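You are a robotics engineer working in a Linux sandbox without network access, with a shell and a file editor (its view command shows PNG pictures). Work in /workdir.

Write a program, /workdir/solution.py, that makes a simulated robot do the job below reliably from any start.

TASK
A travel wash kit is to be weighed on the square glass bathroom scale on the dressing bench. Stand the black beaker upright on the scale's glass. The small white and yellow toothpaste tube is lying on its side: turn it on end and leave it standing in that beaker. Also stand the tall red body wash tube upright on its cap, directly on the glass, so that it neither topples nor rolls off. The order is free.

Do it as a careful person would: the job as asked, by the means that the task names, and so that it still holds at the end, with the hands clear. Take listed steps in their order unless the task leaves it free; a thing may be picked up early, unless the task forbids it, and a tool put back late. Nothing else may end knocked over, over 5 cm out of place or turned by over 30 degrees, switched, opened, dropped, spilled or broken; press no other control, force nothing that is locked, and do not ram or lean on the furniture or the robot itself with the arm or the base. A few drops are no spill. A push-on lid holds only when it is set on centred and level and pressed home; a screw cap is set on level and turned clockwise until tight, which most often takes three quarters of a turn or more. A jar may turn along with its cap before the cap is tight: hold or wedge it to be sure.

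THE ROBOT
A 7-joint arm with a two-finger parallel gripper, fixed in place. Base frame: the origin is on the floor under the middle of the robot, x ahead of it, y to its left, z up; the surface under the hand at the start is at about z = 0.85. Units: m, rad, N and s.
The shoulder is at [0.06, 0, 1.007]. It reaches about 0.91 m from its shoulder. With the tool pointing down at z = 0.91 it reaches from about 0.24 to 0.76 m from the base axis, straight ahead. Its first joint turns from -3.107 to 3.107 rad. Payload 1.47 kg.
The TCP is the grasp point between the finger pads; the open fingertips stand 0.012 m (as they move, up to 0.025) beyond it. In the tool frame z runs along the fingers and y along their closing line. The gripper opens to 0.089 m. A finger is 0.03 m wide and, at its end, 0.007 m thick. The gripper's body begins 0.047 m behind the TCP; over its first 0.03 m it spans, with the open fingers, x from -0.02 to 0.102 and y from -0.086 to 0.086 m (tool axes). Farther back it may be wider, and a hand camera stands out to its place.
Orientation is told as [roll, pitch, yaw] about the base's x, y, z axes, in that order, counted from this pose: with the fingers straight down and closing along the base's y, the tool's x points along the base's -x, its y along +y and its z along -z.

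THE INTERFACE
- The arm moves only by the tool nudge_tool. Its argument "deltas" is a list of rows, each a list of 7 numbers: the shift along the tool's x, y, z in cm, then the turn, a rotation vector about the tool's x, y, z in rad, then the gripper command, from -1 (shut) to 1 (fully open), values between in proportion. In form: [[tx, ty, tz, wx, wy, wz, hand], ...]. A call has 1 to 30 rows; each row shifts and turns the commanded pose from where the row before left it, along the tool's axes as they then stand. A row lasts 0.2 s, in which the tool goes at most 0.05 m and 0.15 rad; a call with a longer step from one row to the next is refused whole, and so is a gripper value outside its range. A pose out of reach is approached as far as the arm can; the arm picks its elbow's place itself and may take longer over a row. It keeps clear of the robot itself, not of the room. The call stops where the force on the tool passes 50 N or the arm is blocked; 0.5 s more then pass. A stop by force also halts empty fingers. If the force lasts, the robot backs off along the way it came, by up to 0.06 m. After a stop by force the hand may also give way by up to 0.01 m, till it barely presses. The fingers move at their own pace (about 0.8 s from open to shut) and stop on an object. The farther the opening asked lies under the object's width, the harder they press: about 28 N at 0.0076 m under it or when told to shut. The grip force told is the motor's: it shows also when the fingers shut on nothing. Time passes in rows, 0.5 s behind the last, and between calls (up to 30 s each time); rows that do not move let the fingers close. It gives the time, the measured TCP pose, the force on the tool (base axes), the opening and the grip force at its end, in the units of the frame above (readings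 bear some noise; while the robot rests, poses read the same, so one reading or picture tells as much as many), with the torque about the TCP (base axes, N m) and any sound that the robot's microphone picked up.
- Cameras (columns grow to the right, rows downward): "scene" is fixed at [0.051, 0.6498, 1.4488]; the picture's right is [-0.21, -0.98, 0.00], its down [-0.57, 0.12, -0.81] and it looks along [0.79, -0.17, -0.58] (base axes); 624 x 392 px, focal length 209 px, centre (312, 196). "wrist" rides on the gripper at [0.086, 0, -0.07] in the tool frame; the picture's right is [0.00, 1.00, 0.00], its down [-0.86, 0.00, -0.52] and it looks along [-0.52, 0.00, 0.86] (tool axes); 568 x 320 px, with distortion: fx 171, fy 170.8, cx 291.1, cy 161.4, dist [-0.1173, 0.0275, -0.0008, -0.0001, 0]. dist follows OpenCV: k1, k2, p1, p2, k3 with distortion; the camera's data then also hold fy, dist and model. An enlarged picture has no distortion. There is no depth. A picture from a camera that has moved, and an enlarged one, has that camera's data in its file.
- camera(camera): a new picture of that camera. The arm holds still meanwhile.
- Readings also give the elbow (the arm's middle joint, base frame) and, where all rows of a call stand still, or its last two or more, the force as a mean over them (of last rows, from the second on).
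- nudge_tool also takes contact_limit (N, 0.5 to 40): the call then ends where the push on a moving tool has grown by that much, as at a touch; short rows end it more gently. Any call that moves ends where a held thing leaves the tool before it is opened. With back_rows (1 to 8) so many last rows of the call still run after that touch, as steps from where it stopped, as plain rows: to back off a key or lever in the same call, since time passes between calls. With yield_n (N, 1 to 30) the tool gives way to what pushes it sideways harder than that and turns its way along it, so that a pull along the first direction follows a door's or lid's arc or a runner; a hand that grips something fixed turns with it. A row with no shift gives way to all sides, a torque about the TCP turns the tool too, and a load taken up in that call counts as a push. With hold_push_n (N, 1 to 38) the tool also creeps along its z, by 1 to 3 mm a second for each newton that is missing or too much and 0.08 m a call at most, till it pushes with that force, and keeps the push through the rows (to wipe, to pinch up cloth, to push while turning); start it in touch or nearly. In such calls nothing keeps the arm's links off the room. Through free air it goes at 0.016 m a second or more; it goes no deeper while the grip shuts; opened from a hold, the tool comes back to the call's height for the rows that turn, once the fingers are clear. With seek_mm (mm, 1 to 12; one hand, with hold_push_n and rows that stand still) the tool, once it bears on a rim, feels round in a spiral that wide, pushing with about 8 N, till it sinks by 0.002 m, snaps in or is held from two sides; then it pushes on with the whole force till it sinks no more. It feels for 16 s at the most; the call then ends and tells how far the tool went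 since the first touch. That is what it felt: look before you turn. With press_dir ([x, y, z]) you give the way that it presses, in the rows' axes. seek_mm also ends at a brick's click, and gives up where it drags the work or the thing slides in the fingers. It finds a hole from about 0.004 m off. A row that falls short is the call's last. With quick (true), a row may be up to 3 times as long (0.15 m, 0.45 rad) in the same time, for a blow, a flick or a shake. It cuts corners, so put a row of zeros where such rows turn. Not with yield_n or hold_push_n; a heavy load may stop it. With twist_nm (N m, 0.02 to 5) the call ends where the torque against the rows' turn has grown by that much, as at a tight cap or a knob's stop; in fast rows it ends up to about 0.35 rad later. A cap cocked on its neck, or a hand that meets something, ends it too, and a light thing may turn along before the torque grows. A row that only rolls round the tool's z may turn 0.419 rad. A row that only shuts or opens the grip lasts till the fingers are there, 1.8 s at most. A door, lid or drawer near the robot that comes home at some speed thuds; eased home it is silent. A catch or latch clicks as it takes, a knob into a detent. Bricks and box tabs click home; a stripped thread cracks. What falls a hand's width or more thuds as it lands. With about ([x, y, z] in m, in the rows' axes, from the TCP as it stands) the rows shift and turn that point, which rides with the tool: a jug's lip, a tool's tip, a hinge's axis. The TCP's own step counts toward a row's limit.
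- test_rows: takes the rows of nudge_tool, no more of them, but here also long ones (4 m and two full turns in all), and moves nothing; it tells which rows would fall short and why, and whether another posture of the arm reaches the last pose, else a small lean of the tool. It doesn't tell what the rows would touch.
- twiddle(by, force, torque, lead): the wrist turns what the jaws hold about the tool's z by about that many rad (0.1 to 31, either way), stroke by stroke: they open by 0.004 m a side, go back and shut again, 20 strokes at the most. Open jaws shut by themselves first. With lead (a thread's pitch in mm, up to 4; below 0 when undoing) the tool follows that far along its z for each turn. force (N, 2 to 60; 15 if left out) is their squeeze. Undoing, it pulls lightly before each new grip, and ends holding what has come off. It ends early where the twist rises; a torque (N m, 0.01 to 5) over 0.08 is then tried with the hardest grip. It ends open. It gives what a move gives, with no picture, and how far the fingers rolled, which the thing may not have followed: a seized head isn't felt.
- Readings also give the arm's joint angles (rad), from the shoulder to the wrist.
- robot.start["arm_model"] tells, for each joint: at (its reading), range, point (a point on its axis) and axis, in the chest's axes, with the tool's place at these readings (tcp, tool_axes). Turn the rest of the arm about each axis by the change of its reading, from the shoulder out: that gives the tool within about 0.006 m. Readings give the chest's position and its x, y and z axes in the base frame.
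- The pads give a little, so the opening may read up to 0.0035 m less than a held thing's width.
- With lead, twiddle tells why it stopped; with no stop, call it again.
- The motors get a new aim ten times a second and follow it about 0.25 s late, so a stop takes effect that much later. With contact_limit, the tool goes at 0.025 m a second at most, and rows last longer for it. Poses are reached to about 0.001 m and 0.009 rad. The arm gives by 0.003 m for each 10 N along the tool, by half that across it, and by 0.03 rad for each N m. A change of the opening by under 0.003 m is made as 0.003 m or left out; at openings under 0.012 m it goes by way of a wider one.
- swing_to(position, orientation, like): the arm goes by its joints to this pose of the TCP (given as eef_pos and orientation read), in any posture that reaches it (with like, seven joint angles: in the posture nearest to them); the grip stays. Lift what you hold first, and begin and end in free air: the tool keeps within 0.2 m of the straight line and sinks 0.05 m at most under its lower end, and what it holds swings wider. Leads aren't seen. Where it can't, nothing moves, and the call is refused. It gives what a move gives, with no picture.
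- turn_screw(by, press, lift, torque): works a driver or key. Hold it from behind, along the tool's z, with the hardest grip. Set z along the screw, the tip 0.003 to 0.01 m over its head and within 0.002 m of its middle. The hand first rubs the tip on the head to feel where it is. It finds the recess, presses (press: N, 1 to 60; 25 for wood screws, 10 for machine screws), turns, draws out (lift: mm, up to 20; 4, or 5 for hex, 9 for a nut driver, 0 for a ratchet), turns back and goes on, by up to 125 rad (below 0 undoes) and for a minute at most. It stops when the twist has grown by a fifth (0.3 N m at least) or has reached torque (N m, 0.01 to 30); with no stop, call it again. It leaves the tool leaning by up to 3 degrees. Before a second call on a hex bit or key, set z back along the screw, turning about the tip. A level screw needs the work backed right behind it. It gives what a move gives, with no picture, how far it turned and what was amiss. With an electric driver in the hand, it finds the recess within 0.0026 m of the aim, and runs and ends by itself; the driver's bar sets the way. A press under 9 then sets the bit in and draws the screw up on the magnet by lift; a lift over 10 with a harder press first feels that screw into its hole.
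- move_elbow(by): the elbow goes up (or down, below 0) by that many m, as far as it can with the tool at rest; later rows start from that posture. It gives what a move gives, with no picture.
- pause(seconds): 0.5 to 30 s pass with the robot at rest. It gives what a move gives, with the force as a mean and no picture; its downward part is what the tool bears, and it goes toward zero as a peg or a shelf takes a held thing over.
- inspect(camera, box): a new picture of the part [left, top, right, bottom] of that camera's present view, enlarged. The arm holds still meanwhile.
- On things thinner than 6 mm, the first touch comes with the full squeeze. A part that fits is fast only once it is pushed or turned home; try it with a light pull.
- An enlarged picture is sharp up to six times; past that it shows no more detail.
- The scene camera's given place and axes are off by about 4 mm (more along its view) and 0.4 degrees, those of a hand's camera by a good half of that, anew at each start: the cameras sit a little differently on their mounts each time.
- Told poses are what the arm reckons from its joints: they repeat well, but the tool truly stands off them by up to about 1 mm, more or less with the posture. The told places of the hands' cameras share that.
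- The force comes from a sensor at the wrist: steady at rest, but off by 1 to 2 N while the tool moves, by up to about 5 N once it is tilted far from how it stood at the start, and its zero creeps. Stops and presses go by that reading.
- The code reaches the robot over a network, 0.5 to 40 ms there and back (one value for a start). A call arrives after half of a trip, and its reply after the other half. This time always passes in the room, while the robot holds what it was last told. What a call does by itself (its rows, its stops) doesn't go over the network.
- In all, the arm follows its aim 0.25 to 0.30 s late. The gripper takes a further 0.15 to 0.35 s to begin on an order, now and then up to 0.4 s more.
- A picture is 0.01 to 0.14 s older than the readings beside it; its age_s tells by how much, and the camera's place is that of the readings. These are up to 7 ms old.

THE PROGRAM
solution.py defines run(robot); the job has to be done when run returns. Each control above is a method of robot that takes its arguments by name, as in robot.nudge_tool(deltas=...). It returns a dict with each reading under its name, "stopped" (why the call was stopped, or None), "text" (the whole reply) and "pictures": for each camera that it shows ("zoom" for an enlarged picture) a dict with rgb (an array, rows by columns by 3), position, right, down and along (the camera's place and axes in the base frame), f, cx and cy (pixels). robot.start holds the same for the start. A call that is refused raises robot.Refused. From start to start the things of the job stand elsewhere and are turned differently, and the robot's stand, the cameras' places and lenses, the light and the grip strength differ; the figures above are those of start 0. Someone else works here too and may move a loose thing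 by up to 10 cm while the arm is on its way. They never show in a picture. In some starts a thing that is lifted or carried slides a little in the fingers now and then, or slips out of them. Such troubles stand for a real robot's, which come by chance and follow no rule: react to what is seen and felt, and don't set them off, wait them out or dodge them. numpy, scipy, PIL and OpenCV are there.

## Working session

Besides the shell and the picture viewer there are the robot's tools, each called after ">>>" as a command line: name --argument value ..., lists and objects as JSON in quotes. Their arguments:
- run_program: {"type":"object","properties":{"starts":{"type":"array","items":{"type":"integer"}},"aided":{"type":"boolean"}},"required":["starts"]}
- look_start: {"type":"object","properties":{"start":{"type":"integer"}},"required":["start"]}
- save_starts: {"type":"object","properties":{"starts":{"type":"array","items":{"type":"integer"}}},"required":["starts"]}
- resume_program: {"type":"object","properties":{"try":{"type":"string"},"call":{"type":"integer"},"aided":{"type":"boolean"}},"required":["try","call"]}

Start 0 reads:
t: 0.0
eef_pos: [0.2627, 0.2692, 1.2648]
orientation: [0.0, 0.0, 0.0]
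wrist_force: [0.0, 0.0, 0.0]
moment: [0.0, 0.0, 0.0]
opening: 0.0888
finger_force: 0.0
joint angles: [0.925, -0.253, 0.0, 1.414, 0.0, 1.981, -2.217]
elbow: [0.0471, -0.0181, 1.304]
chest position: [-0.0001, 0.0, 1.0068]
chest axes: [[1.0, 0.0, 0.0], [0.0, 1.0, 0.0], [0.0, 0.0, 1.0]]
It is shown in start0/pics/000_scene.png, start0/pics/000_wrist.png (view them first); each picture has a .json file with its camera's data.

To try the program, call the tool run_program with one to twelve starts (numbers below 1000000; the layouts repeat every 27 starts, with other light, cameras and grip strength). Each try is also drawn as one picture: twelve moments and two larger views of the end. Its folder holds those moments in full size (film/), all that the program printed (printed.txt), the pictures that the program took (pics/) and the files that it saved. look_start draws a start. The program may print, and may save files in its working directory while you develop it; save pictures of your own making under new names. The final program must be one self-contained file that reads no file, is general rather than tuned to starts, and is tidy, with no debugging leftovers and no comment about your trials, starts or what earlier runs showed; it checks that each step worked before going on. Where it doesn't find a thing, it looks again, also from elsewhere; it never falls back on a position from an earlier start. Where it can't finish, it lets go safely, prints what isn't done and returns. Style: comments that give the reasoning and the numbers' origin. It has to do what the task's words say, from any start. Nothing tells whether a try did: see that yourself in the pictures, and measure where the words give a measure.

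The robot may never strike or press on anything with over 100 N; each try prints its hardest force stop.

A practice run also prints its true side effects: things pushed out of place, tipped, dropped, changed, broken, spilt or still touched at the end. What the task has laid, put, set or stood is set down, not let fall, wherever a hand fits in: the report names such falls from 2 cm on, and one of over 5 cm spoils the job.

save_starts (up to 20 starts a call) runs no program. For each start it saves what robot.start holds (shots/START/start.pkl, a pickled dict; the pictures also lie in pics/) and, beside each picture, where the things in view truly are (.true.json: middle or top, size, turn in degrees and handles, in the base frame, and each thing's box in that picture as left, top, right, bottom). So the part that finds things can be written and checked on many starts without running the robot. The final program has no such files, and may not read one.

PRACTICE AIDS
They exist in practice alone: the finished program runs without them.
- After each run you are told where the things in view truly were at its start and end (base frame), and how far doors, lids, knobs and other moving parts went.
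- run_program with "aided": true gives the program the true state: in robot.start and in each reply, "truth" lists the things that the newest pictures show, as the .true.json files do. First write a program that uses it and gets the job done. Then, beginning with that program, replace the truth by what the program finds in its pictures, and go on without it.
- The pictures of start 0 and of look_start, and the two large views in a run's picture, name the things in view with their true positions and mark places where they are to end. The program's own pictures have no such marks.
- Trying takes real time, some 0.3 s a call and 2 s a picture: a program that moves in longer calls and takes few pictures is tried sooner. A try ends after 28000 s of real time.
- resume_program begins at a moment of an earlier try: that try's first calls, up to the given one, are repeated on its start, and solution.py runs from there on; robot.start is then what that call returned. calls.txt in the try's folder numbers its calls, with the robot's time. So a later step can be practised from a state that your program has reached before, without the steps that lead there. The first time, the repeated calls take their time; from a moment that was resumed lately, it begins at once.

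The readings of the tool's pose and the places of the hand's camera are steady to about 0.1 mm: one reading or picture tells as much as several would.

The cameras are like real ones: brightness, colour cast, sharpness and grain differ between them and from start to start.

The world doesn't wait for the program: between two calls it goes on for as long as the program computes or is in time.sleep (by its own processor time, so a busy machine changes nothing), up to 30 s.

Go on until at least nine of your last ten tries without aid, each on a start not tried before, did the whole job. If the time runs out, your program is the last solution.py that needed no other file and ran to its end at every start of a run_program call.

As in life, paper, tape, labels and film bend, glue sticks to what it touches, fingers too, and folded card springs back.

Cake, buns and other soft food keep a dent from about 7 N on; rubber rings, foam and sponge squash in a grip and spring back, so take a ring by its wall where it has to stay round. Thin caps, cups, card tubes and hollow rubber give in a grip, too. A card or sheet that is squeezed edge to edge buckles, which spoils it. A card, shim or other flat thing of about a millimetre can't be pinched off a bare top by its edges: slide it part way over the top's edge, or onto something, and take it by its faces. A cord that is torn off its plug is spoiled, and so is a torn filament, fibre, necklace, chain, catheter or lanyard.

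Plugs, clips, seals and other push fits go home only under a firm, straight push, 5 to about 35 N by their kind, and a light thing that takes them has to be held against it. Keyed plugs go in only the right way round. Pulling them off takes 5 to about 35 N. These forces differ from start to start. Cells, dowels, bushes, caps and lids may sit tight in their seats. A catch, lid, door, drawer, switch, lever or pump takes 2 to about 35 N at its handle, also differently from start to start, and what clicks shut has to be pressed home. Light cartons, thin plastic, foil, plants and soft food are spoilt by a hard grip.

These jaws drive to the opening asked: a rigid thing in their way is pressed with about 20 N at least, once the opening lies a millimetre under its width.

```bash
cd /workdir; ls -laR . | head -50; cat start0/pics/*.json; nproc; python3 -V
```

```text
.:
total 16
drwxr-xr-x  4 agent agent 4096 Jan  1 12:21 .
drwxr-xr-x 22 root  root  4096 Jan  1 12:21 ..
drwxr-xr-x  2 agent agent 4096 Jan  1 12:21 pics
drwxr-xr-x  3 agent agent 4096 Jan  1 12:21 start0

./pics:
total 8
drwxr-xr-x 2 agent agent 4096 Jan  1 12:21 .
drwxr-xr-x 4 agent agent 4096 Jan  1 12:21 ..

./start0:
total 12
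drwxr-xr-x 3 agent agent 4096 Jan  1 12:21 .
drwxr-xr-x 4 agent agent 4096 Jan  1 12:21 ..
drwxr-xr-x 2 agent agent 4096 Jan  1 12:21 pics

./start0/pics:
total 668
drwxr-xr-x 2 agent agent   4096 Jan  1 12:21 .
drwxr-xr-x 3 agent agent   4096 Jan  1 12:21 ..
-rw-r--r-- 1 agent agent    197 Jan  1  1970 000_scene.json
-rw-r--r-- 1 agent agent 401881 Jan  1  1970 000_scene.png
-rw-r--r-- 1 agent agent    274 Jan  1  1970 000_wrist.json
-rw-r--r-- 1 agent agent 259572 Jan  1  1970 000_wrist.png
{"position": [0.051, 0.6498, 1.4488], "right": [-0.2128, -0.9771, 0.0], "down": [-0.571, 0.1243, -0.8115], "along": [0.7929, -0.1726, -0.5844], "f": 209.1, "cx": 312.0, "cy": 196.0, "age_s": 0.036}{"position": [0.1765, 0.2689, 1.3358], "right": [-0.001, 1.0, -0.0003], "down": [0.8563, 0.0009, 0.5164], "along": [0.5164, 0.0003, -0.8563], "f": 171.0, "cx": 291.1, "cy": 161.4, "fy": 170.8, "dist": [-0.1173, 0.0275, -0.0008, -0.0001, 0], "model": "radial", "age_s": 0.04}2
Python 3.13.15
```

View /workdir/start0/pics/000_scene.png

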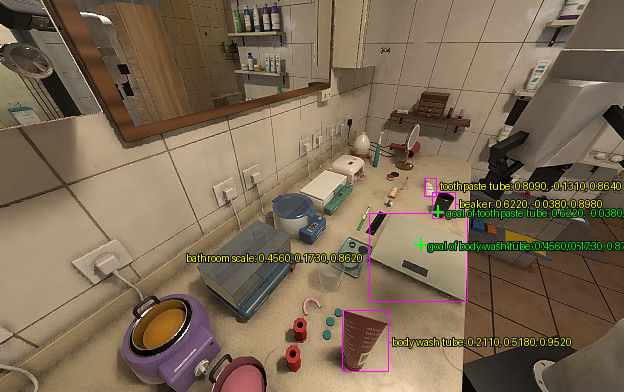

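View /workdir/start0/pics/000_wrist.png

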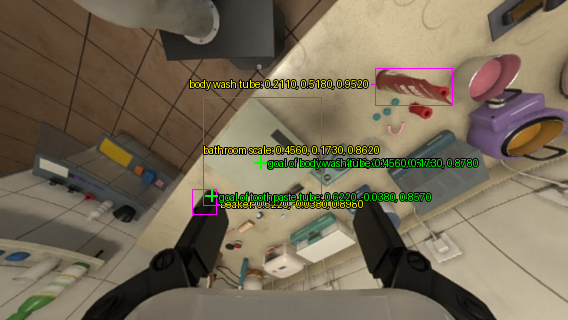

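>>> save_starts --starts '[0,1,2,3,4,5,6,7,8,9,10,11,12,13,14,15,16,17,18,19]'

```text
shots/0: start.pkl, pics/000_scene.true.json, pics/000_wrist.true.json
shots/1: start.pkl, pics/000_scene.true.json, pics/000_wrist.true.json
shots/2: start.pkl, pics/000_scene.true.json, pics/000_wrist.true.json
shots/3: start.pkl, pics/000_scene.true.json, pics/000_wrist.true.json
shots/4: start.pkl, pics/000_scene.true.json, pics/000_wrist.true.json
shots/5: start.pkl, pics/000_scene.true.json, pics/000_wrist.true.json
shots/6: start.pkl, pics/000_scene.true.json, pics/000_wrist.true.json
shots/7: start.pkl, pics/000_scene.true.json, pics/000_wrist.true.json
shots/8: start.pkl, pics/000_scene.true.json, pics/000_wrist.true.json
shots/9: start.pkl, pics/000_scene.true.json, pics/000_wrist.true.json
shots/10: start.pkl, pics/000_scene.true.json, pics/000_wrist.true.json
shots/11: start.pkl, pics/000_scene.true.json, pics/000_wrist.true.json
shots/12: start.pkl, pics/000_scene.true.json, pics/000_wrist.true.json
shots/13: start.pkl, pics/000_scene.true.json, pics/000_wrist.true.json
shots/14: start.pkl, pics/000_scene.true.json, pics/000_wrist.true.json
shots/15: start.pkl, pics/000_scene.true.json, pics/000_wrist.true.json
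shots/16: start.pkl, pics/000_scene.true.json, pics/000_wrist.true.json
shots/17: start.pkl, pics/000_scene.true.json, pics/000_wrist.true.json
shots/18: start.pkl, pics/000_scene.true.json, pics/000_wrist.true.json
shots/19: start.pkl, pics/000_scene.true.json, pics/000_wrist.true.json
```

>>> save_starts --starts '[20,21,22,23,24,25,26]'

```text
shots/20: start.pkl, pics/000_scene.true.json, pics/000_wrist.true.json
shots/21: start.pkl, pics/000_scene.true.json, pics/000_wrist.true.json
shots/22: start.pkl, pics/000_scene.true.json, pics/000_wrist.true.json
shots/23: start.pkl, pics/000_scene.true.json, pics/000_wrist.true.json
shots/24: start.pkl, pics/000_scene.true.json, pics/000_wrist.true.json
shots/25: start.pkl, pics/000_scene.true.json, pics/000_wrist.true.json
shots/26: start.pkl, pics/000_scene.true.json, pics/000_wrist.true.json
```

```bash
cd /workdir; ls shots/0 shots/0/pics; cat shots/0/pics/*.true.json; python3 -c "
import pickle, numpy as np
s=pickle.load(open('shots/0/start.pkl','rb'))
for k,v in s.items():
    if k=='pictures':
        for c,p in v.items(): print(c,{a:(b.shape if a=='rgb' else b) for a,b in p.items()})
    else: print(k,':',v)
"; pip list 2>/dev/null; free -g
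```

```text
shots/0:
pics
start.pkl

shots/0/pics:
000_scene.json
000_scene.png
000_scene.true.json
000_wrist.json
000_wrist.png
000_wrist.true.json
{"time_s": 0.0, "things": [{"name": "beaker", "centre": [0.622, -0.038, 0.898], "size": [0.062, 0.059, 0.095], "yaw": -165.0, "tilt": 0, "foot_top_z": [0.85, 0.945], "box": [432, 192, 455, 218]}, {"name": "bathroom scale", "centre": [0.456, 0.173, 0.862], "size": [0.275, 0.275, 0.025], "yaw": -135.0, "tilt": 0, "foot_top_z": [0.85, 0.875], "box": [369, 213, 467, 301]}, {"name": "toothpaste tube", "centre": [0.809, -0.131, 0.864], "size": [0.123, 0.039, 0.028], "yaw": -26.0, "tilt": 1, "foot_top_z": [0.849, 0.879], "box": [424, 178, 436, 196]}, {"name": "body wash tube", "centre": [0.211, 0.518, 0.952], "size": [0.074, 0.053, 0.189], "yaw": 62.0, "tilt": 0, "foot_top_z": [0.858, 1.046], "box": [342, 310, 388, 371]}]}{"time_s": 0.0, "things": [{"name": "beaker", "centre": [0.622, -0.038, 0.898], "size": [0.062, 0.059, 0.095], "yaw": -165.0, "tilt": 0, "foot_top_z": [0.85, 0.945], "box": [192, 189, 216, 214]}, {"name": "bathroom scale", "centre": [0.456, 0.173, 0.862], "size": [0.275, 0.275, 0.025], "yaw": -135.0, "tilt": 0, "foot_top_z": [0.85, 0.875], "box": [203, 97, 321, 205]}, {"name": "toothpaste tube", "centre": [0.809, -0.131, 0.864], "size": [0.123, 0.039, 0.028], "yaw": -26.0, "tilt": 1, "foot_top_z": [0.849, 0.879]}, {"name": "body wash tube", "centre": [0.211, 0.518, 0.952], "size": [0.074, 0.053, 0.189], "yaw": 62.0, "tilt": 0, "foot_top_z": [0.858, 1.046], "box": [375, 68, 452, 105]}]}stopped : None
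text : t: 0.0
eef_pos: [0.2627, 0.2692, 1.2648]
orientation: [0.0, 0.0, 0.0]
wrist_force: [0.0, 0.0, 0.0]
moment: [0.0, 0.0, 0.0]
opening: 0.0888
finger_force: 0.0
joint angles: [0.925, -0.253, 0.0, 1.414, 0.0, 1.981, -2.217]
elbow: [0.0471, -0.0181, 1.304]
chest position: [-0.0001, 0.0, 1.0068]
chest axes: [[1.0, 0.0, 0.0], [0.0, 1.0, 0.0], [0.0, 0.0, 1.0]]
t : 0.0
eef_pos : [0.2627, 0.2692, 1.2648]
orientation : [0.0, 0.0, 0.0]
wrist_force : [0.0, 0.0, 0.0]
moment : [0.0, 0.0, 0.0]
opening : 0.0888
finger_force : 0.0
joint angles : [0.925, -0.253, 0.0, 1.414, 0.0, 1.981, -2.217]
elbow : [0.0471, -0.0181, 1.304]
chest position : [-0.0001, 0.0, 1.0068]
chest axes : [[1.0, 0.0, 0.0], [0.0, 1.0, 0.0], [0.0, 0.0, 1.0]]
scene {'position': array([0.051 , 0.6498, 1.4488]), 'right': array([-0.2128, -0.9771,  0.    ]), 'down': array([-0.571 ,  0.1243, -0.8115]), 'along': array([ 0.7929, -0.1726, -0.5844]), 'f': 209.1, 'cx': 312.0, 'cy': 196.0, 'age_s': 0.036, 'rgb': (392, 624, 3)}
wrist {'position': array([0.1765, 0.2689, 1.3358]), 'right': array([-1.e-03,  1.e+00, -3.e-04]), 'down': array([0.8563, 0.0009, 0.5164]), 'along': array([ 5.164e-01,  3.000e-04, -8.563e-01]), 'f': 171.0, 'cx': 291.1, 'cy': 161.4, 'fy': 170.8, 'dist': array([-1.173e-01,  2.750e-02, -8.000e-04, -1.000e-04,  0.000e+00]), 'model': 'radial', 'age_s': 0.04, 'rgb': (320, 568, 3)}
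arm_model : {'at': [0.9259, -0.2522, 0.0, 1.41284, 0.0, 1.98112, -2.21622], 'range': [[-3.05433, 3.05433], [-2.02458, 2.05949], [-3.05433, 3.05433], [-0.05236, 3.15905], [-3.05433, 3.05433], [-1.65806, 3.10669], [-3.05433, 3.05433]], 'point': [[0.06, 0.0, 0.0], [0.06, 0.0, 0.0], [0.016, -0.0584, 0.2837], [0.0466, -0.0178, 0.2968], [0.2168, 0.2085, 0.5045], [0.2168, 0.2085, 0.5045], [0.2625, 0.2692, 0.4075]], 'axis': [[0.0, 0.0, 1.0], [-0.7991, 0.6012, 0.0], [-0.15, -0.1995, 0.9684], [-0.7991, 0.6012, 0.0], [0.5513, 0.7328, 0.3988], [-0.7991, 0.6012, -0.0001], [0.0, -0.0001, -1.0]], 'slides': [False, False, False, False, False, False, False], 'tcp': [0.2625, 0.2692, 0.2577], 'tool_axes': [[-1.0, -0.0003, 0.0], [-0.0003, 1.0, -0.0001], [0.0, -0.0001, -1.0]]}
               total        used        free      shared  buff/cache   available
Mem:               3           0           3           0           0           3
Swap:              0           0           0
```

```bash
cd /workdir; python3 -c "
import pickle, numpy as np, json
for i in range(27):
    s=pickle.load(open(f'shots/{i}/start.pkl','rb'))
    th={}
    for c in ['scene','wrist']:
        for t in json.load(open(f'shots/{i}/pics/000_{c}.true.json'))['things']: th.setdefault(t['name'],t)
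    print(i,s['eef_pos'],s['orientation'],s['chest position'],s['pictures']['scene']['position'],s['pictures']['scene']['along'],s['pictures']['scene']['f'],s['pictures']['scene']['rgb'].shape,s['pictures']['wrist']['f'],s['pictures']['wrist']['position']-s['eef_pos'], s['opening'])
    for n,t in th.items(): print('    ',n,t['centre'],t['size'],t['yaw'],t['tilt'],t['foot_top_z'],'r=%.2f'%np.hypot(t['centre'][0]-.06,t['centre'][1]),t.get('box'))
"
python3 -c "
import numpy,scipy,cv2,PIL;print(numpy.__version__,scipy.__version__,cv2.__version__,PIL.__version__)"; python3 -c "import matplotlib"; python3 -c "import sklearn";python3 -c "import torch"
```

```text
0 [0.2627, 0.2692, 1.2648] [0.0, 0.0, 0.0] [-0.0001, 0.0, 1.0068] [0.051  0.6498 1.4488] [ 0.7929 -0.1726 -0.5844] 209.1 (392, 624, 3) 171.0 [-0.0862 -0.0003  0.071 ] 0.0888
     beaker [0.622, -0.038, 0.898] [0.062, 0.059, 0.095] -165.0 0 [0.85, 0.945] r=0.56 [432, 192, 455, 218]
     bathroom scale [0.456, 0.173, 0.862] [0.275, 0.275, 0.025] -135.0 0 [0.85, 0.875] r=0.43 [369, 213, 467, 301]
     toothpaste tube [0.809, -0.131, 0.864] [0.123, 0.039, 0.028] -26.0 1 [0.849, 0.879] r=0.76 [424, 178, 436, 196]
     body wash tube [0.211, 0.518, 0.952] [0.074, 0.053, 0.189] 62.0 0 [0.858, 1.046] r=0.54 [342, 310, 388, 371]
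1 [0.4172, 0.0575, 1.2389] [0.0, -0.002, -0.003] [-0.0, -0.0001, 1.007] [0.2202 0.6491 1.4488] [ 0.2328 -0.7197 -0.6541] 278.1 (392, 624, 3) 171.0 [-0.0854  0.0011  0.0712] 0.0889
     beaker [0.682, -0.003, 0.898] [0.062, 0.059, 0.095] 91.0 0 [0.85, 0.945] r=0.62 [231, 155, 252, 188]
     bathroom scale [0.491, 0.138, 0.862] [0.275, 0.275, 0.025] -135.0 0 [0.85, 0.875] r=0.45 [221, 180, 343, 273]
     toothpaste tube [0.764, -0.207, 0.864] [0.123, 0.039, 0.028] 41.0 1 [0.849, 0.879] r=0.73 [236, 144, 268, 153]
     body wash tube [0.297, 0.431, 0.952] [0.074, 0.053, 0.189] 38.0 0 [0.858, 1.046] r=0.49 [285, 285, 331, 357]
2 [0.3915, 0.006, 1.2552] [-0.002, 0.0, 0.002] [0.0, -0.0001, 1.007] [ 0.2206 -0.499   1.6091] [ 0.4661  0.805  -0.367 ] 248.8 (392, 624, 3) 171.0 [-0.0858  0.      0.0717] 0.0888
     beaker [0.641, 0.058, 0.898] [0.062, 0.059, 0.095] 128.0 0 [0.85, 0.945] r=0.58 [326, 293, 344, 325]
     bathroom scale [0.421, 0.209, 0.862] [0.275, 0.275, 0.025] -135.0 0 [0.85, 0.875] r=0.42 [208, 280, 308, 354]
     toothpaste tube [0.703, -0.082, 0.864] [0.123, 0.039, 0.028] 74.0 1 [0.849, 0.879] r=0.65 [363, 321, 389, 361]
     body wash tube [0.234, 0.305, 0.952] [0.074, 0.053, 0.189] 92.0 0 [0.858, 1.046] r=0.35 [195, 268, 213, 322]
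3 [0.3511, 0.3015, 1.2171] [0.0, 0.0, 0.0] [0.0, 0.0001, 1.007] [0.0501 0.6491 1.4487] [ 0.0967 -0.7108 -0.6968] 264.7 (392, 624, 3) 171.0 [-0.0859  0.0002  0.0714] 0.0888
     beaker [0.612, -0.15, 0.898] [0.062, 0.059, 0.095] 0.0 0 [0.85, 0.945] r=0.57 [185, 127, 207, 156]
     bathroom scale [0.456, 0.173, 0.862] [0.275, 0.275, 0.025] -135.0 0 [0.85, 0.875] r=0.43 [140, 172, 264, 271]
     toothpaste tube [0.694, 0.023, 0.864] [0.123, 0.039, 0.028] -38.0 1 [0.849, 0.879] r=0.63 [145, 165, 170, 190]
     body wash tube [0.266, 0.44, 0.952] [0.074, 0.053, 0.189] -15.0 0 [0.858, 1.046] r=0.49 [189, 259, 242, 325]
     brooch [0.498, 0.368, 0.858] [0.034, 0.032, 0.008] -135.0 0 [0.854, 0.862] r=0.57 [144, 265, 160, 279]
     bangle [0.464, 0.434, 0.86] [0.068, 0.059, 0.012] -135.0 0 [0.854, 0.866] r=0.59 [132, 283, 166, 314]
     soaking beaker [0.41, 0.516, 0.893] [0.08, 0.076, 0.085] -135.0 0 [0.85, 0.935] r=0.62 [109, 305, 169, 359]
2.3.5 1.16.1 4.12.0 12.3.0Traceback (most recent call last):
  File "<string>", line 9, in <module>
    for n,t in th.items(): print('    ',n,t['centre'],t['size'],t['yaw'],t['tilt'],t['foot_top_z'],'r=%.2f'%np.hypot(t['centre'][0]-.06,t['centre'][1]),t.get('box'))
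                                                      ~^^^^^^^^
KeyError: 'size'
Traceback (most recent call last):
  File "<string>", line 1, in <module>
    import matplotlib
ModuleNotFoundError: No module named 'matplotlib'
Traceback (most recent call last):
  File "<string>", line 1, in <module>
    import sklearn
ModuleNotFoundError: No module named 'sklearn'
Traceback (most recent call last):
  File "<string>", line 1, in <module>
    import torch
ModuleNotFoundError: No module named 'torch'
```

```bash
cd /workdir; mkdir -p v; python3 -c "
import cv2, numpy as np
for k in range(3):
    ims=[cv2.imread(f'shots/{i}/pics/000_scene.png') for i in range(9*k,9*k+9)]
    ims=[cv2.resize(i,(624,392)) for i in ims]
    for j,im in enumerate(ims): cv2.putText(im,str(9*k+j),(5,25),0,1,(0,255,255),2)
    cv2.imwrite(f'v/m{k}.png',np.vstack([np.hstack(ims[3*r:3*r+3]) for r in range(3)]))
"
```

```text
(no output)
```

View /workdir/v/m0.png

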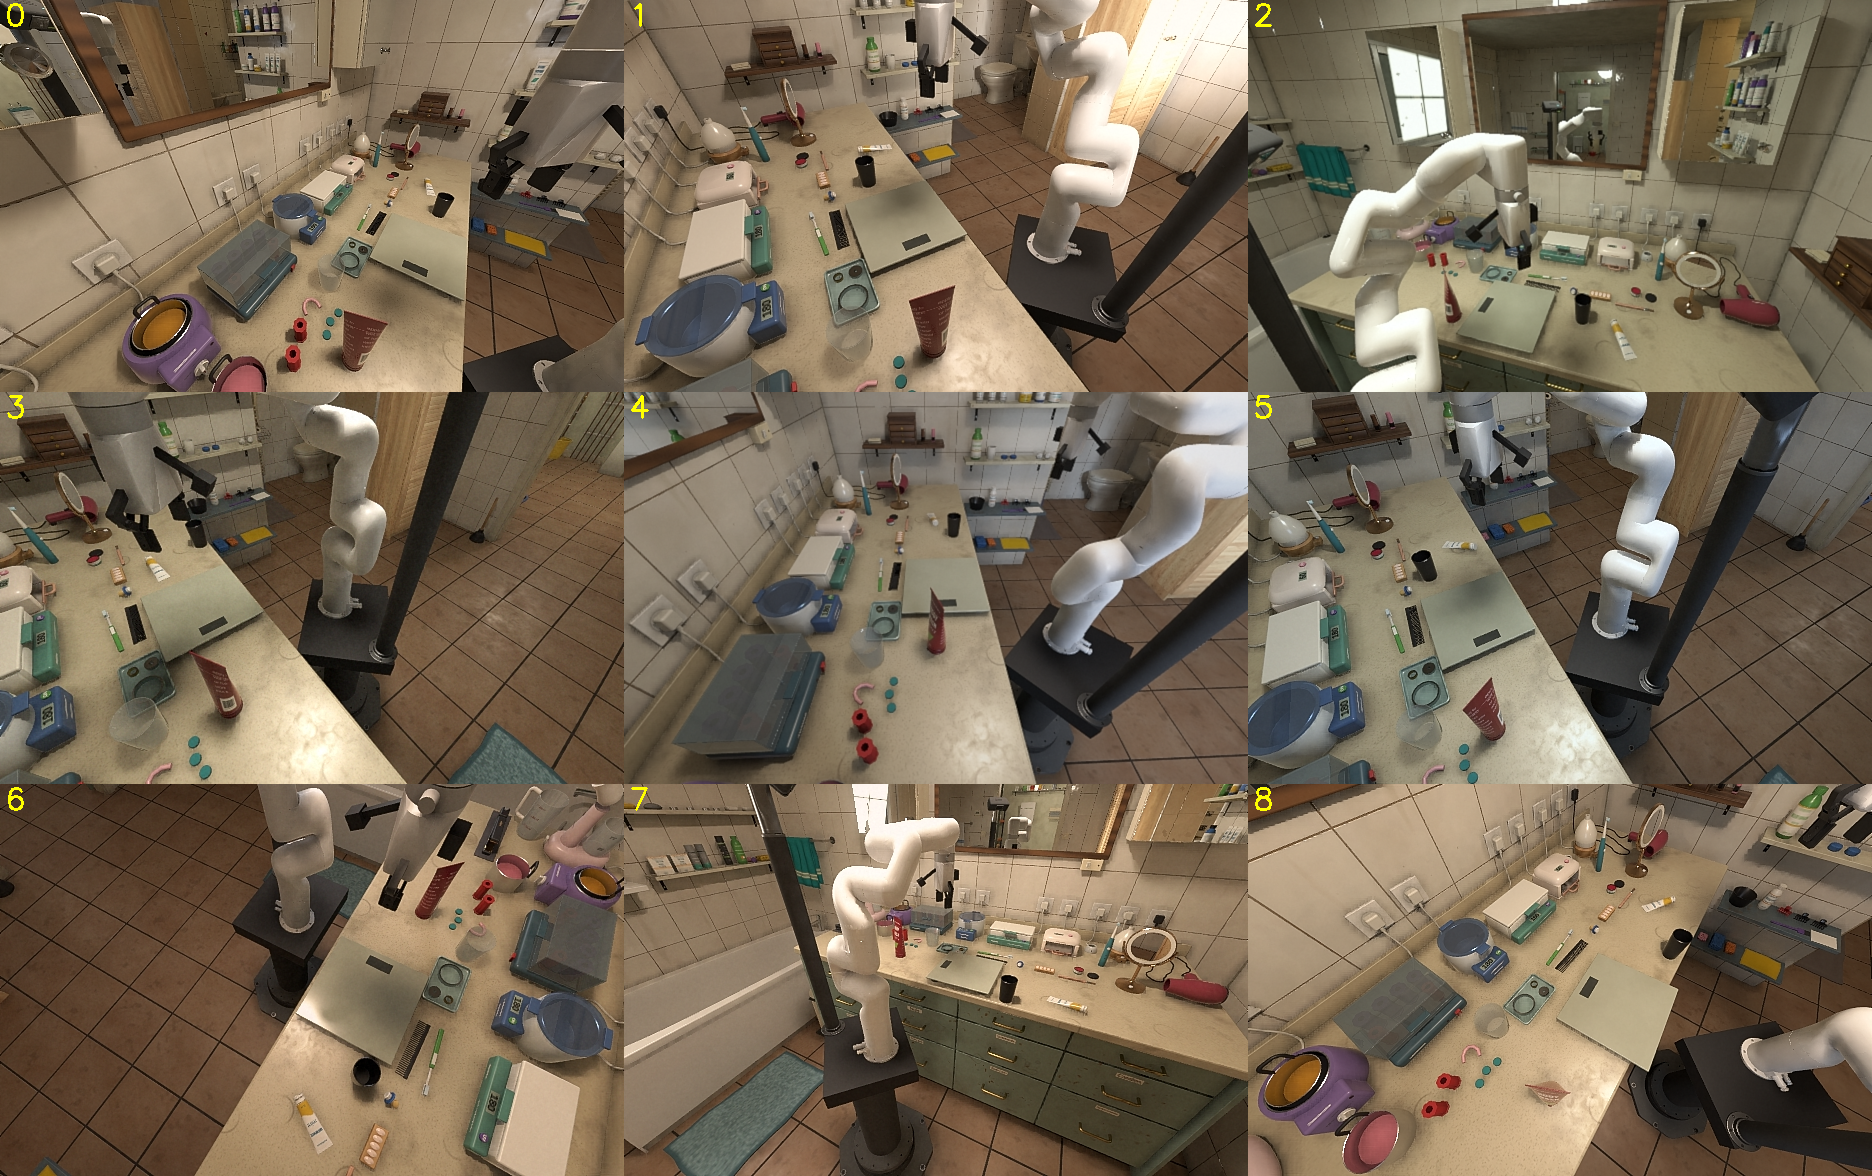

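```bash
cd /workdir; python3 -c "
import pickle, numpy as np, json
allth={}
for i in range(27):
    s=pickle.load(open(f'shots/{i}/start.pkl','rb'))
    th={}
    for c in ['scene','wrist']:
        for t in json.load(open(f'shots/{i}/pics/000_{c}.true.json'))['things']: th.setdefault(t['name'],t)
    print(i,s['eef_pos'],s['pictures']['scene']['position'],s['pictures']['scene']['f'],s['pictures']['wrist']['f'], end=' | ')
    print()
    for n in ['beaker','bathroom scale','toothpaste tube','body wash tube']:
        t=th.get(n)
        if t: print('    ',n[:5],t['centre'][:2],t['yaw'],t['tilt'],'r=%.2f'%np.hypot(t['centre'][0]-.06,t['centre'][1]),end=';')
    print()
    for n,t in th.items(): allth.setdefault(n,[]).append((i,t))
for n,l in allth.items(): print(n,len(l),l[0], set(tuple(t.get('size',[])) for i,t in l))
"
```

```text
0 [0.2627, 0.2692, 1.2648] [0.051  0.6498 1.4488] 209.1 171.0 | 
     beake [0.622, -0.038] -165.0 0 r=0.56;     bathr [0.456, 0.173] -135.0 0 r=0.43;     tooth [0.809, -0.131] -26.0 1 r=0.76;     body  [0.211, 0.518] 62.0 0 r=0.54;
1 [0.4172, 0.0575, 1.2389] [0.2202 0.6491 1.4488] 278.1 171.0 | 
     beake [0.682, -0.003] 91.0 0 r=0.62;     bathr [0.491, 0.138] -135.0 0 r=0.45;     tooth [0.764, -0.207] 41.0 1 r=0.73;     body  [0.297, 0.431] 38.0 0 r=0.49;
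2 [0.3915, 0.006, 1.2552] [ 0.2206 -0.499   1.6091] 248.8 171.0 | 
     beake [0.641, 0.058] 128.0 0 r=0.58;     bathr [0.421, 0.209] -135.0 0 r=0.42;     tooth [0.703, -0.082] 74.0 1 r=0.65;     body  [0.234, 0.305] 92.0 0 r=0.35;
3 [0.3511, 0.3015, 1.2171] [0.0501 0.6491 1.4487] 264.7 171.0 | 
     beake [0.612, -0.15] 0.0 0 r=0.57;     bathr [0.456, 0.173] -135.0 0 r=0.43;     tooth [0.694, 0.023] -38.0 1 r=0.63;     body  [0.266, 0.44] -15.0 0 r=0.49;
4 [0.3203, -0.2594, 1.1699] [0.0506 0.6493 1.4487] 244.3 171.0 | 
     beake [0.653, -0.117] 69.0 0 r=0.60;     bathr [0.456, 0.173] -135.0 0 r=0.43;     tooth [0.818, -0.155] 146.0 1 r=0.77;     body  [0.305, 0.371] 156.0 0 r=0.44;
5 [0.3806, 0.0912, 1.2539] [0.0503 0.6492 1.6086] 307.4 171.0 | 
     beake [0.696, 0.055] 28.0 0 r=0.64;     bathr [0.456, 0.173] -135.0 0 r=0.43;     tooth [0.674, -0.116] -177.0 1 r=0.62;     body  [0.267, 0.46] 72.0 0 r=0.50;
6 [0.3663, -0.1386, 1.233] [ 0.3998 -0.4996  1.6084] 285.6 171.0 | 
     beake [0.478, -0.391] 66.0 0 r=0.57;     bathr [0.395, -0.2] 180.0 0 r=0.39;     tooth [0.422, -0.543] 149.0 1 r=0.65;     body  [0.442, 0.152] -134.0 0 r=0.41;
7 [0.4091, 0.2973, 1.1584] [ 0.0503 -0.6491  1.4489] 248.3 171.0 | 
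     beake [0.554, -0.013] -40.0 0 r=0.49;     bathr [0.491, 0.209] -135.0 0 r=0.48;     tooth [0.746, -0.122] -61.0 1 r=0.70;     body  [0.249, 0.481] -73.0 0 r=0.52;
8 [0.3826, 0.0817, 1.2463] [0.0506 0.6499 1.4485] 209.1 171.0 | 
     beake [0.432, 0.193] -130.0 0 r=0.42;     bathr [0.272, 0.435] 139.0 0 r=0.48;     tooth [0.673, 0.134] -81.0 1 r=0.63;     body  [0.075, 0.67] -109.0 0 r=0.67;
9 [0.2294, 0.3827, 1.1935] [0.4001 0.6494 1.6084] 272.7 171.0 | 
     beake [0.607, 0.048] 92.0 0 r=0.55;     bathr [0.491, 0.209] -135.0 0 r=0.48;     tooth [0.681, -0.049] 35.0 1 r=0.62;     body  [0.136, 0.494] 21.0 0 r=0.50;
10 [0.4654, 0.2619, 1.1682] [ 0.2202 -0.499   1.4488] 266.0 171.0 | 
     beake [0.751, -0.041] -46.0 0 r=0.69;     bathr [0.481, 0.187] 135.0 0 r=0.46;     tooth [0.839, -0.228] 145.0 1 r=0.81;     body  [0.22, 0.557] 77.0 0 r=0.58;
11 [0.3916, 0.0026, 1.2549] [0.2202 0.6491 1.4487] 239.4 171.0 | 
     beake [0.753, -0.056] 139.0 0 r=0.70;     bathr [0.456, 0.244] -135.0 0 r=0.47;     tooth [0.736, -0.158] 150.0 1 r=0.69;     body  [0.148, 0.424] -25.0 0 r=0.43;
12 [0.0489, -0.4601, 1.1805] [ 0.3993 -0.6496  1.6086] 222.8 171.0 | 
     beake [0.412, -0.525] 158.0 0 r=0.63;     bathr [0.365, -0.149] -178.0 0 r=0.34;     tooth [0.29, -0.603] -145.0 1 r=0.65;     body  [0.481, 0.061] -51.0 0 r=0.43;
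13 [0.4111, 0.029, 1.1786] [0.0502 0.4996 1.6084] 232.9 171.0 | 
     beake [0.549, 0.02] -27.0 0 r=0.49;     bathr [0.262, 0.314] 144.0 0 r=0.37;     tooth [0.663, 0.061] -26.0 1 r=0.61;     body  [0.046, 0.588] -3.0 0 r=0.59;
14 [0.3029, 0.1041, 1.2251] [0.0501 0.6491 1.4486] 244.0 171.0 | 
     beake [0.796, -0.119] -149.0 0 r=0.75;     bathr [0.407, 0.17] -136.0 0 r=0.39;     tooth [0.718, 0.015] 105.0 1 r=0.66;     body  [0.216, 0.525] -16.0 0 r=0.55;
15 [0.3026, 0.342, 1.1798] [ 0.2209 -0.6493  1.4491] 237.3 171.0 | 
     beake [0.754, 0.004] -40.0 0 r=0.69;     bathr [0.491, 0.209] -135.0 0 r=0.48;     tooth [0.717, -0.112] 17.0 1 r=0.67;     body  [0.243, 0.561] 71.0 0 r=0.59;
16 [0.3172, 0.047, 1.2522] [0.0506 0.4997 1.6085] 286.9 171.0 | 
     beake [0.677, 0.037] 167.0 0 r=0.62;     bathr [0.456, 0.173] -135.0 0 r=0.43;     tooth [0.795, -0.254] -58.0 1 r=0.78;     body  [0.114, 0.517] 149.0 0 r=0.52;
17 [0.4689, 0.2458, 1.1625] [ 0.2202 -0.499   1.4488] 321.0 171.0 | 
     beake [0.768, -0.188] 61.0 0 r=0.73;     bathr [0.449, 0.197] 35.0 0 r=0.44;     tooth [0.77, 0.013] 4.0 1 r=0.71;     body  [0.226, 0.431] 42.0 0 r=0.46;
18 [0.2602, 0.3813, 1.2336] [0.4003 0.4995 1.6084] 296.4 171.0 | 
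     beake [0.54, -0.012] -146.0 0 r=0.48;     bathr [0.424, 0.219] -41.0 0 r=0.42;     tooth [0.799, -0.164] -10.0 1 r=0.76;     body  [0.264, 0.357] -100.0 0 r=0.41;
19 [0.3058, 0.0953, 1.2163] [0.2202 0.6491 1.4487] 233.0 171.0 | 
     beake [0.515, 0.375] -60.0 0 r=0.59;     bathr [0.22, 0.349] -90.0 0 r=0.38;     tooth [0.704, 0.333] 167.0 1 r=0.72;     body  [-0.003, 0.409] -101.0 0 r=0.41;
20 [0.2878, 0.139, 1.1904] [0.0508 0.6497 1.6087] 315.5 171.0 | 
     beake [0.832, -0.108] 69.0 0 r=0.78;     bathr [0.454, 0.125] 40.0 0 r=0.41;     tooth [0.805, -0.288] -17.0 1 r=0.80;     body  [0.351, 0.402] 110.0 0 r=0.50;
21 [0.32, -0.2174, 1.2009] [0.051  0.6498 1.6088] 209.1 171.0 | 
     beake [0.622, -0.144] 5.0 0 r=0.58;     bathr [0.44, 0.149] -140.0 0 r=0.41;     tooth [0.721, -0.108] 127.0 1 r=0.67;     body  [0.273, 0.471] 85.0 0 r=0.52;
22 [0.3226, 0.332, 1.2073] [ 0.0506 -0.4991  1.449 ] 234.4 171.0 | 
     beake [0.612, 0.019] 129.0 0 r=0.55;     bathr [0.491, 0.209] -135.0 0 r=0.48;     tooth [0.826, -0.013] -45.0 1 r=0.77;     body  [0.356, 0.393] 160.0 0 r=0.49;
23 [0.242, 0.3299, 1.1708] [0.0501 0.6495 1.4484] 228.6 171.0 | 
     beake [0.339, 0.273] -152.0 0 r=0.39;     bathr [0.186, 0.397] -132.0 0 r=0.42;     tooth [0.653, 0.042] 126.0 1 r=0.59;     body  [-0.015, 0.619] 101.0 0 r=0.62;
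24 [0.3909, -0.0254, 1.1866] [ 0.0505 -0.4994  1.4487] 227.2 171.0 | 
     beake [0.344, -0.612] 85.0 0 r=0.67;     bathr [0.343, -0.177] -179.0 0 r=0.33;     tooth [0.293, -0.404] 148.0 1 r=0.47;     body  [0.295, 0.098] -4.0 0 r=0.25;
25 [0.3088, -0.2089, 1.2016] [0.0507 0.6495 1.4487] 275.9 171.0 | 
     beake [0.704, 0.031] 96.0 0 r=0.64;     bathr [0.527, 0.173] -135.0 0 r=0.50;     tooth [0.808, -0.182] -154.0 1 r=0.77;     body  [0.248, 0.494] -87.0 0 r=0.53;
26 [0.3646, -0.2212, 1.2341] [0.4    0.649  1.4489] 288.4 171.0 | 
     beake [0.33, -0.407] -135.0 0 r=0.49;     bathr [0.395, -0.2] 180.0 0 r=0.39;     tooth [0.487, -0.652] -104.0 1 r=0.78;     body  [0.365, 0.222] -175.0 0 r=0.38;
beaker 27 (0, {'name': 'beaker', 'centre': [0.622, -0.038, 0.898], 'size': [0.062, 0.059, 0.095], 'yaw': -165.0, 'tilt': 0, 'foot_top_z': [0.85, 0.945], 'box': [432, 192, 455, 218]}) {(0.062, 0.059, 0.095)}
bathroom scale 27 (0, {'name': 'bathroom scale', 'centre': [0.456, 0.173, 0.862], 'size': [0.275, 0.275, 0.025], 'yaw': -135.0, 'tilt': 0, 'foot_top_z': [0.85, 0.875], 'box': [369, 213, 467, 301]}) {(0.275, 0.275, 0.025)}
toothpaste tube 27 (0, {'name': 'toothpaste tube', 'centre': [0.809, -0.131, 0.864], 'size': [0.123, 0.039, 0.028], 'yaw': -26.0, 'tilt': 1, 'foot_top_z': [0.849, 0.879], 'box': [424, 178, 436, 196]}) {(0.123, 0.039, 0.028)}
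body wash tube 27 (0, {'name': 'body wash tube', 'centre': [0.211, 0.518, 0.952], 'size': [0.074, 0.053, 0.189], 'yaw': 62.0, 'tilt': 0, 'foot_top_z': [0.858, 1.046], 'box': [342, 310, 388, 371]}) {(0.074, 0.053, 0.189)}
brooch 11 (3, {'name': 'brooch', 'centre': [0.498, 0.368, 0.858], 'size': [0.034, 0.032, 0.008], 'yaw': -135.0, 'tilt': 0, 'foot_top_z': [0.854, 0.862], 'box': [144, 265, 160, 279]}) {(0.034, 0.032, 0.008)}
bangle 11 (3, {'name': 'bangle', 'centre': [0.464, 0.434, 0.86], 'size': [0.068, 0.059, 0.012], 'yaw': -135.0, 'tilt': 0, 'foot_top_z': [0.854, 0.866], 'box': [132, 283, 166, 314]}) {(0.068, 0.059, 0.012)}
soaking beaker 9 (3, {'name': 'soaking beaker', 'centre': [0.41, 0.516, 0.893], 'size': [0.08, 0.076, 0.085], 'yaw': -135.0, 'tilt': 0, 'foot_top_z': [0.85, 0.935], 'box': [109, 305, 169, 359]}) {(0.08, 0.076, 0.085)}
body wash flip cap 7 (3, {'name': 'body wash flip cap', 'centre': [0.266, 0.44, 0.853], 'handles': [[0.259, 0.414, 0.854]], 'moves': 'turns', 'axis': [0.96, -0.27, 0.0], 'pivot': [0.273, 0.465, 0.857], 'now': -0.0, 'shut_open': [0.0, 130.0], 'box': [220, 309, 243, 327]}) {()}
trinket dish 9 (3, {'name': 'trinket dish', 'centre': [0.484, 0.414, 0.857], 'size': [0.15, 0.1, 0.014], 'yaw': -45.0, 'tilt': 0, 'foot_top_z': [0.85, 0.864], 'box': [117, 257, 177, 328]}) {(0.15, 0.1, 0.014)}
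signet ring 9 (3, {'name': 'signet ring', 'centre': [0.53, 0.396, 0.858], 'size': [0.024, 0.021, 0.008], 'yaw': -135.0, 'tilt': 0, 'foot_top_z': [0.854, 0.862], 'box': [127, 275, 139, 285]}) {(0.024, 0.021, 0.008)}
cleaning tablet 9 (3, {'name': 'cleaning tablet', 'centre': [0.315, 0.52, 0.853], 'size': [0.022, 0.022, 0.007], 'yaw': -135.0, 'tilt': 0, 'foot_top_z': [0.85, 0.857], 'box': [188, 344, 200, 357]}) {(0.022, 0.022, 0.007)}
comb 7 (6, {'name': 'comb', 'centre': [0.57, -0.265, 0.852], 'size': [0.16, 0.034, 0.005], 'yaw': -92.0, 'tilt': 0, 'foot_top_z': [0.85, 0.855], 'box': [395, 236, 431, 296]}) {(0.16, 0.034, 0.005)}
toothbrush 4 (7, {'name': 'toothbrush', 'centre': [0.704, 0.322, 0.857], 'size': [0.18, 0.013, 0.015], 'yaw': -40.0, 'tilt': 0, 'foot_top_z': [0.85, 0.865], 'box': [353, 167, 389, 175]}) {(0.18, 0.013, 0.015)}
mouth guard 4 (7, {'name': 'mouth guard', 'centre': [0.389, 0.627, 0.855], 'size': [0.058, 0.044, 0.014], 'yaw': -75.0, 'tilt': 0, 'foot_top_z': [0.848, 0.862]}) {(0.058, 0.044, 0.014)}
small heated roller 2 (9, {'name': 'small heated roller', 'centre': [0.318, 0.665, 0.88], 'size': [0.032, 0.028, 0.06], 'yaw': -135.0, 'tilt': 0, 'foot_top_z': [0.85, 0.91], 'box': [341, 349, 359, 367]}) {(0.032, 0.028, 0.06)}
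ultrasonic cleaner start button 2 (10, {'name': 'ultrasonic cleaner start button', 'centre': [0.67, 0.528, 0.912], 'handles': [[0.67, 0.528, 0.915]], 'moves': 'slides', 'axis': [0.0, 0.0, -1.0], 'now': -0.0, 'shut_open': [0.0, 0.003]}) {()}
soother 3 (10, {'name': 'soother', 'centre': [0.76, 0.183, 0.863], 'size': [0.032, 0.038, 0.032], 'yaw': -65.0, 'tilt': 24, 'foot_top_z': [0.838, 0.888], 'box': [416, 198, 425, 207]}) {(0.032, 0.038, 0.032)}
toothpaste flip cap 1 (12, {'name': 'toothpaste flip cap', 'centre': [0.237, -0.64, 0.866], 'handles': [[0.239, -0.639, 0.879]], 'moves': 'turns', 'axis': [0.58, -0.82, 0.0], 'pivot': [0.239, -0.639, 0.852], 'now': 0.0, 'shut_open': [0.0, 130.0]}) {()}
press-on nail stand 1 (13, {'name': 'press-on nail stand', 'centre': [0.661, 0.216, 0.858], 'size': [0.085, 0.036, 0.016], 'yaw': -45.0, 'tilt': 0, 'foot_top_z': [0.85, 0.866], 'box': [170, 152, 187, 175]}) {(0.085, 0.036, 0.016)}
```

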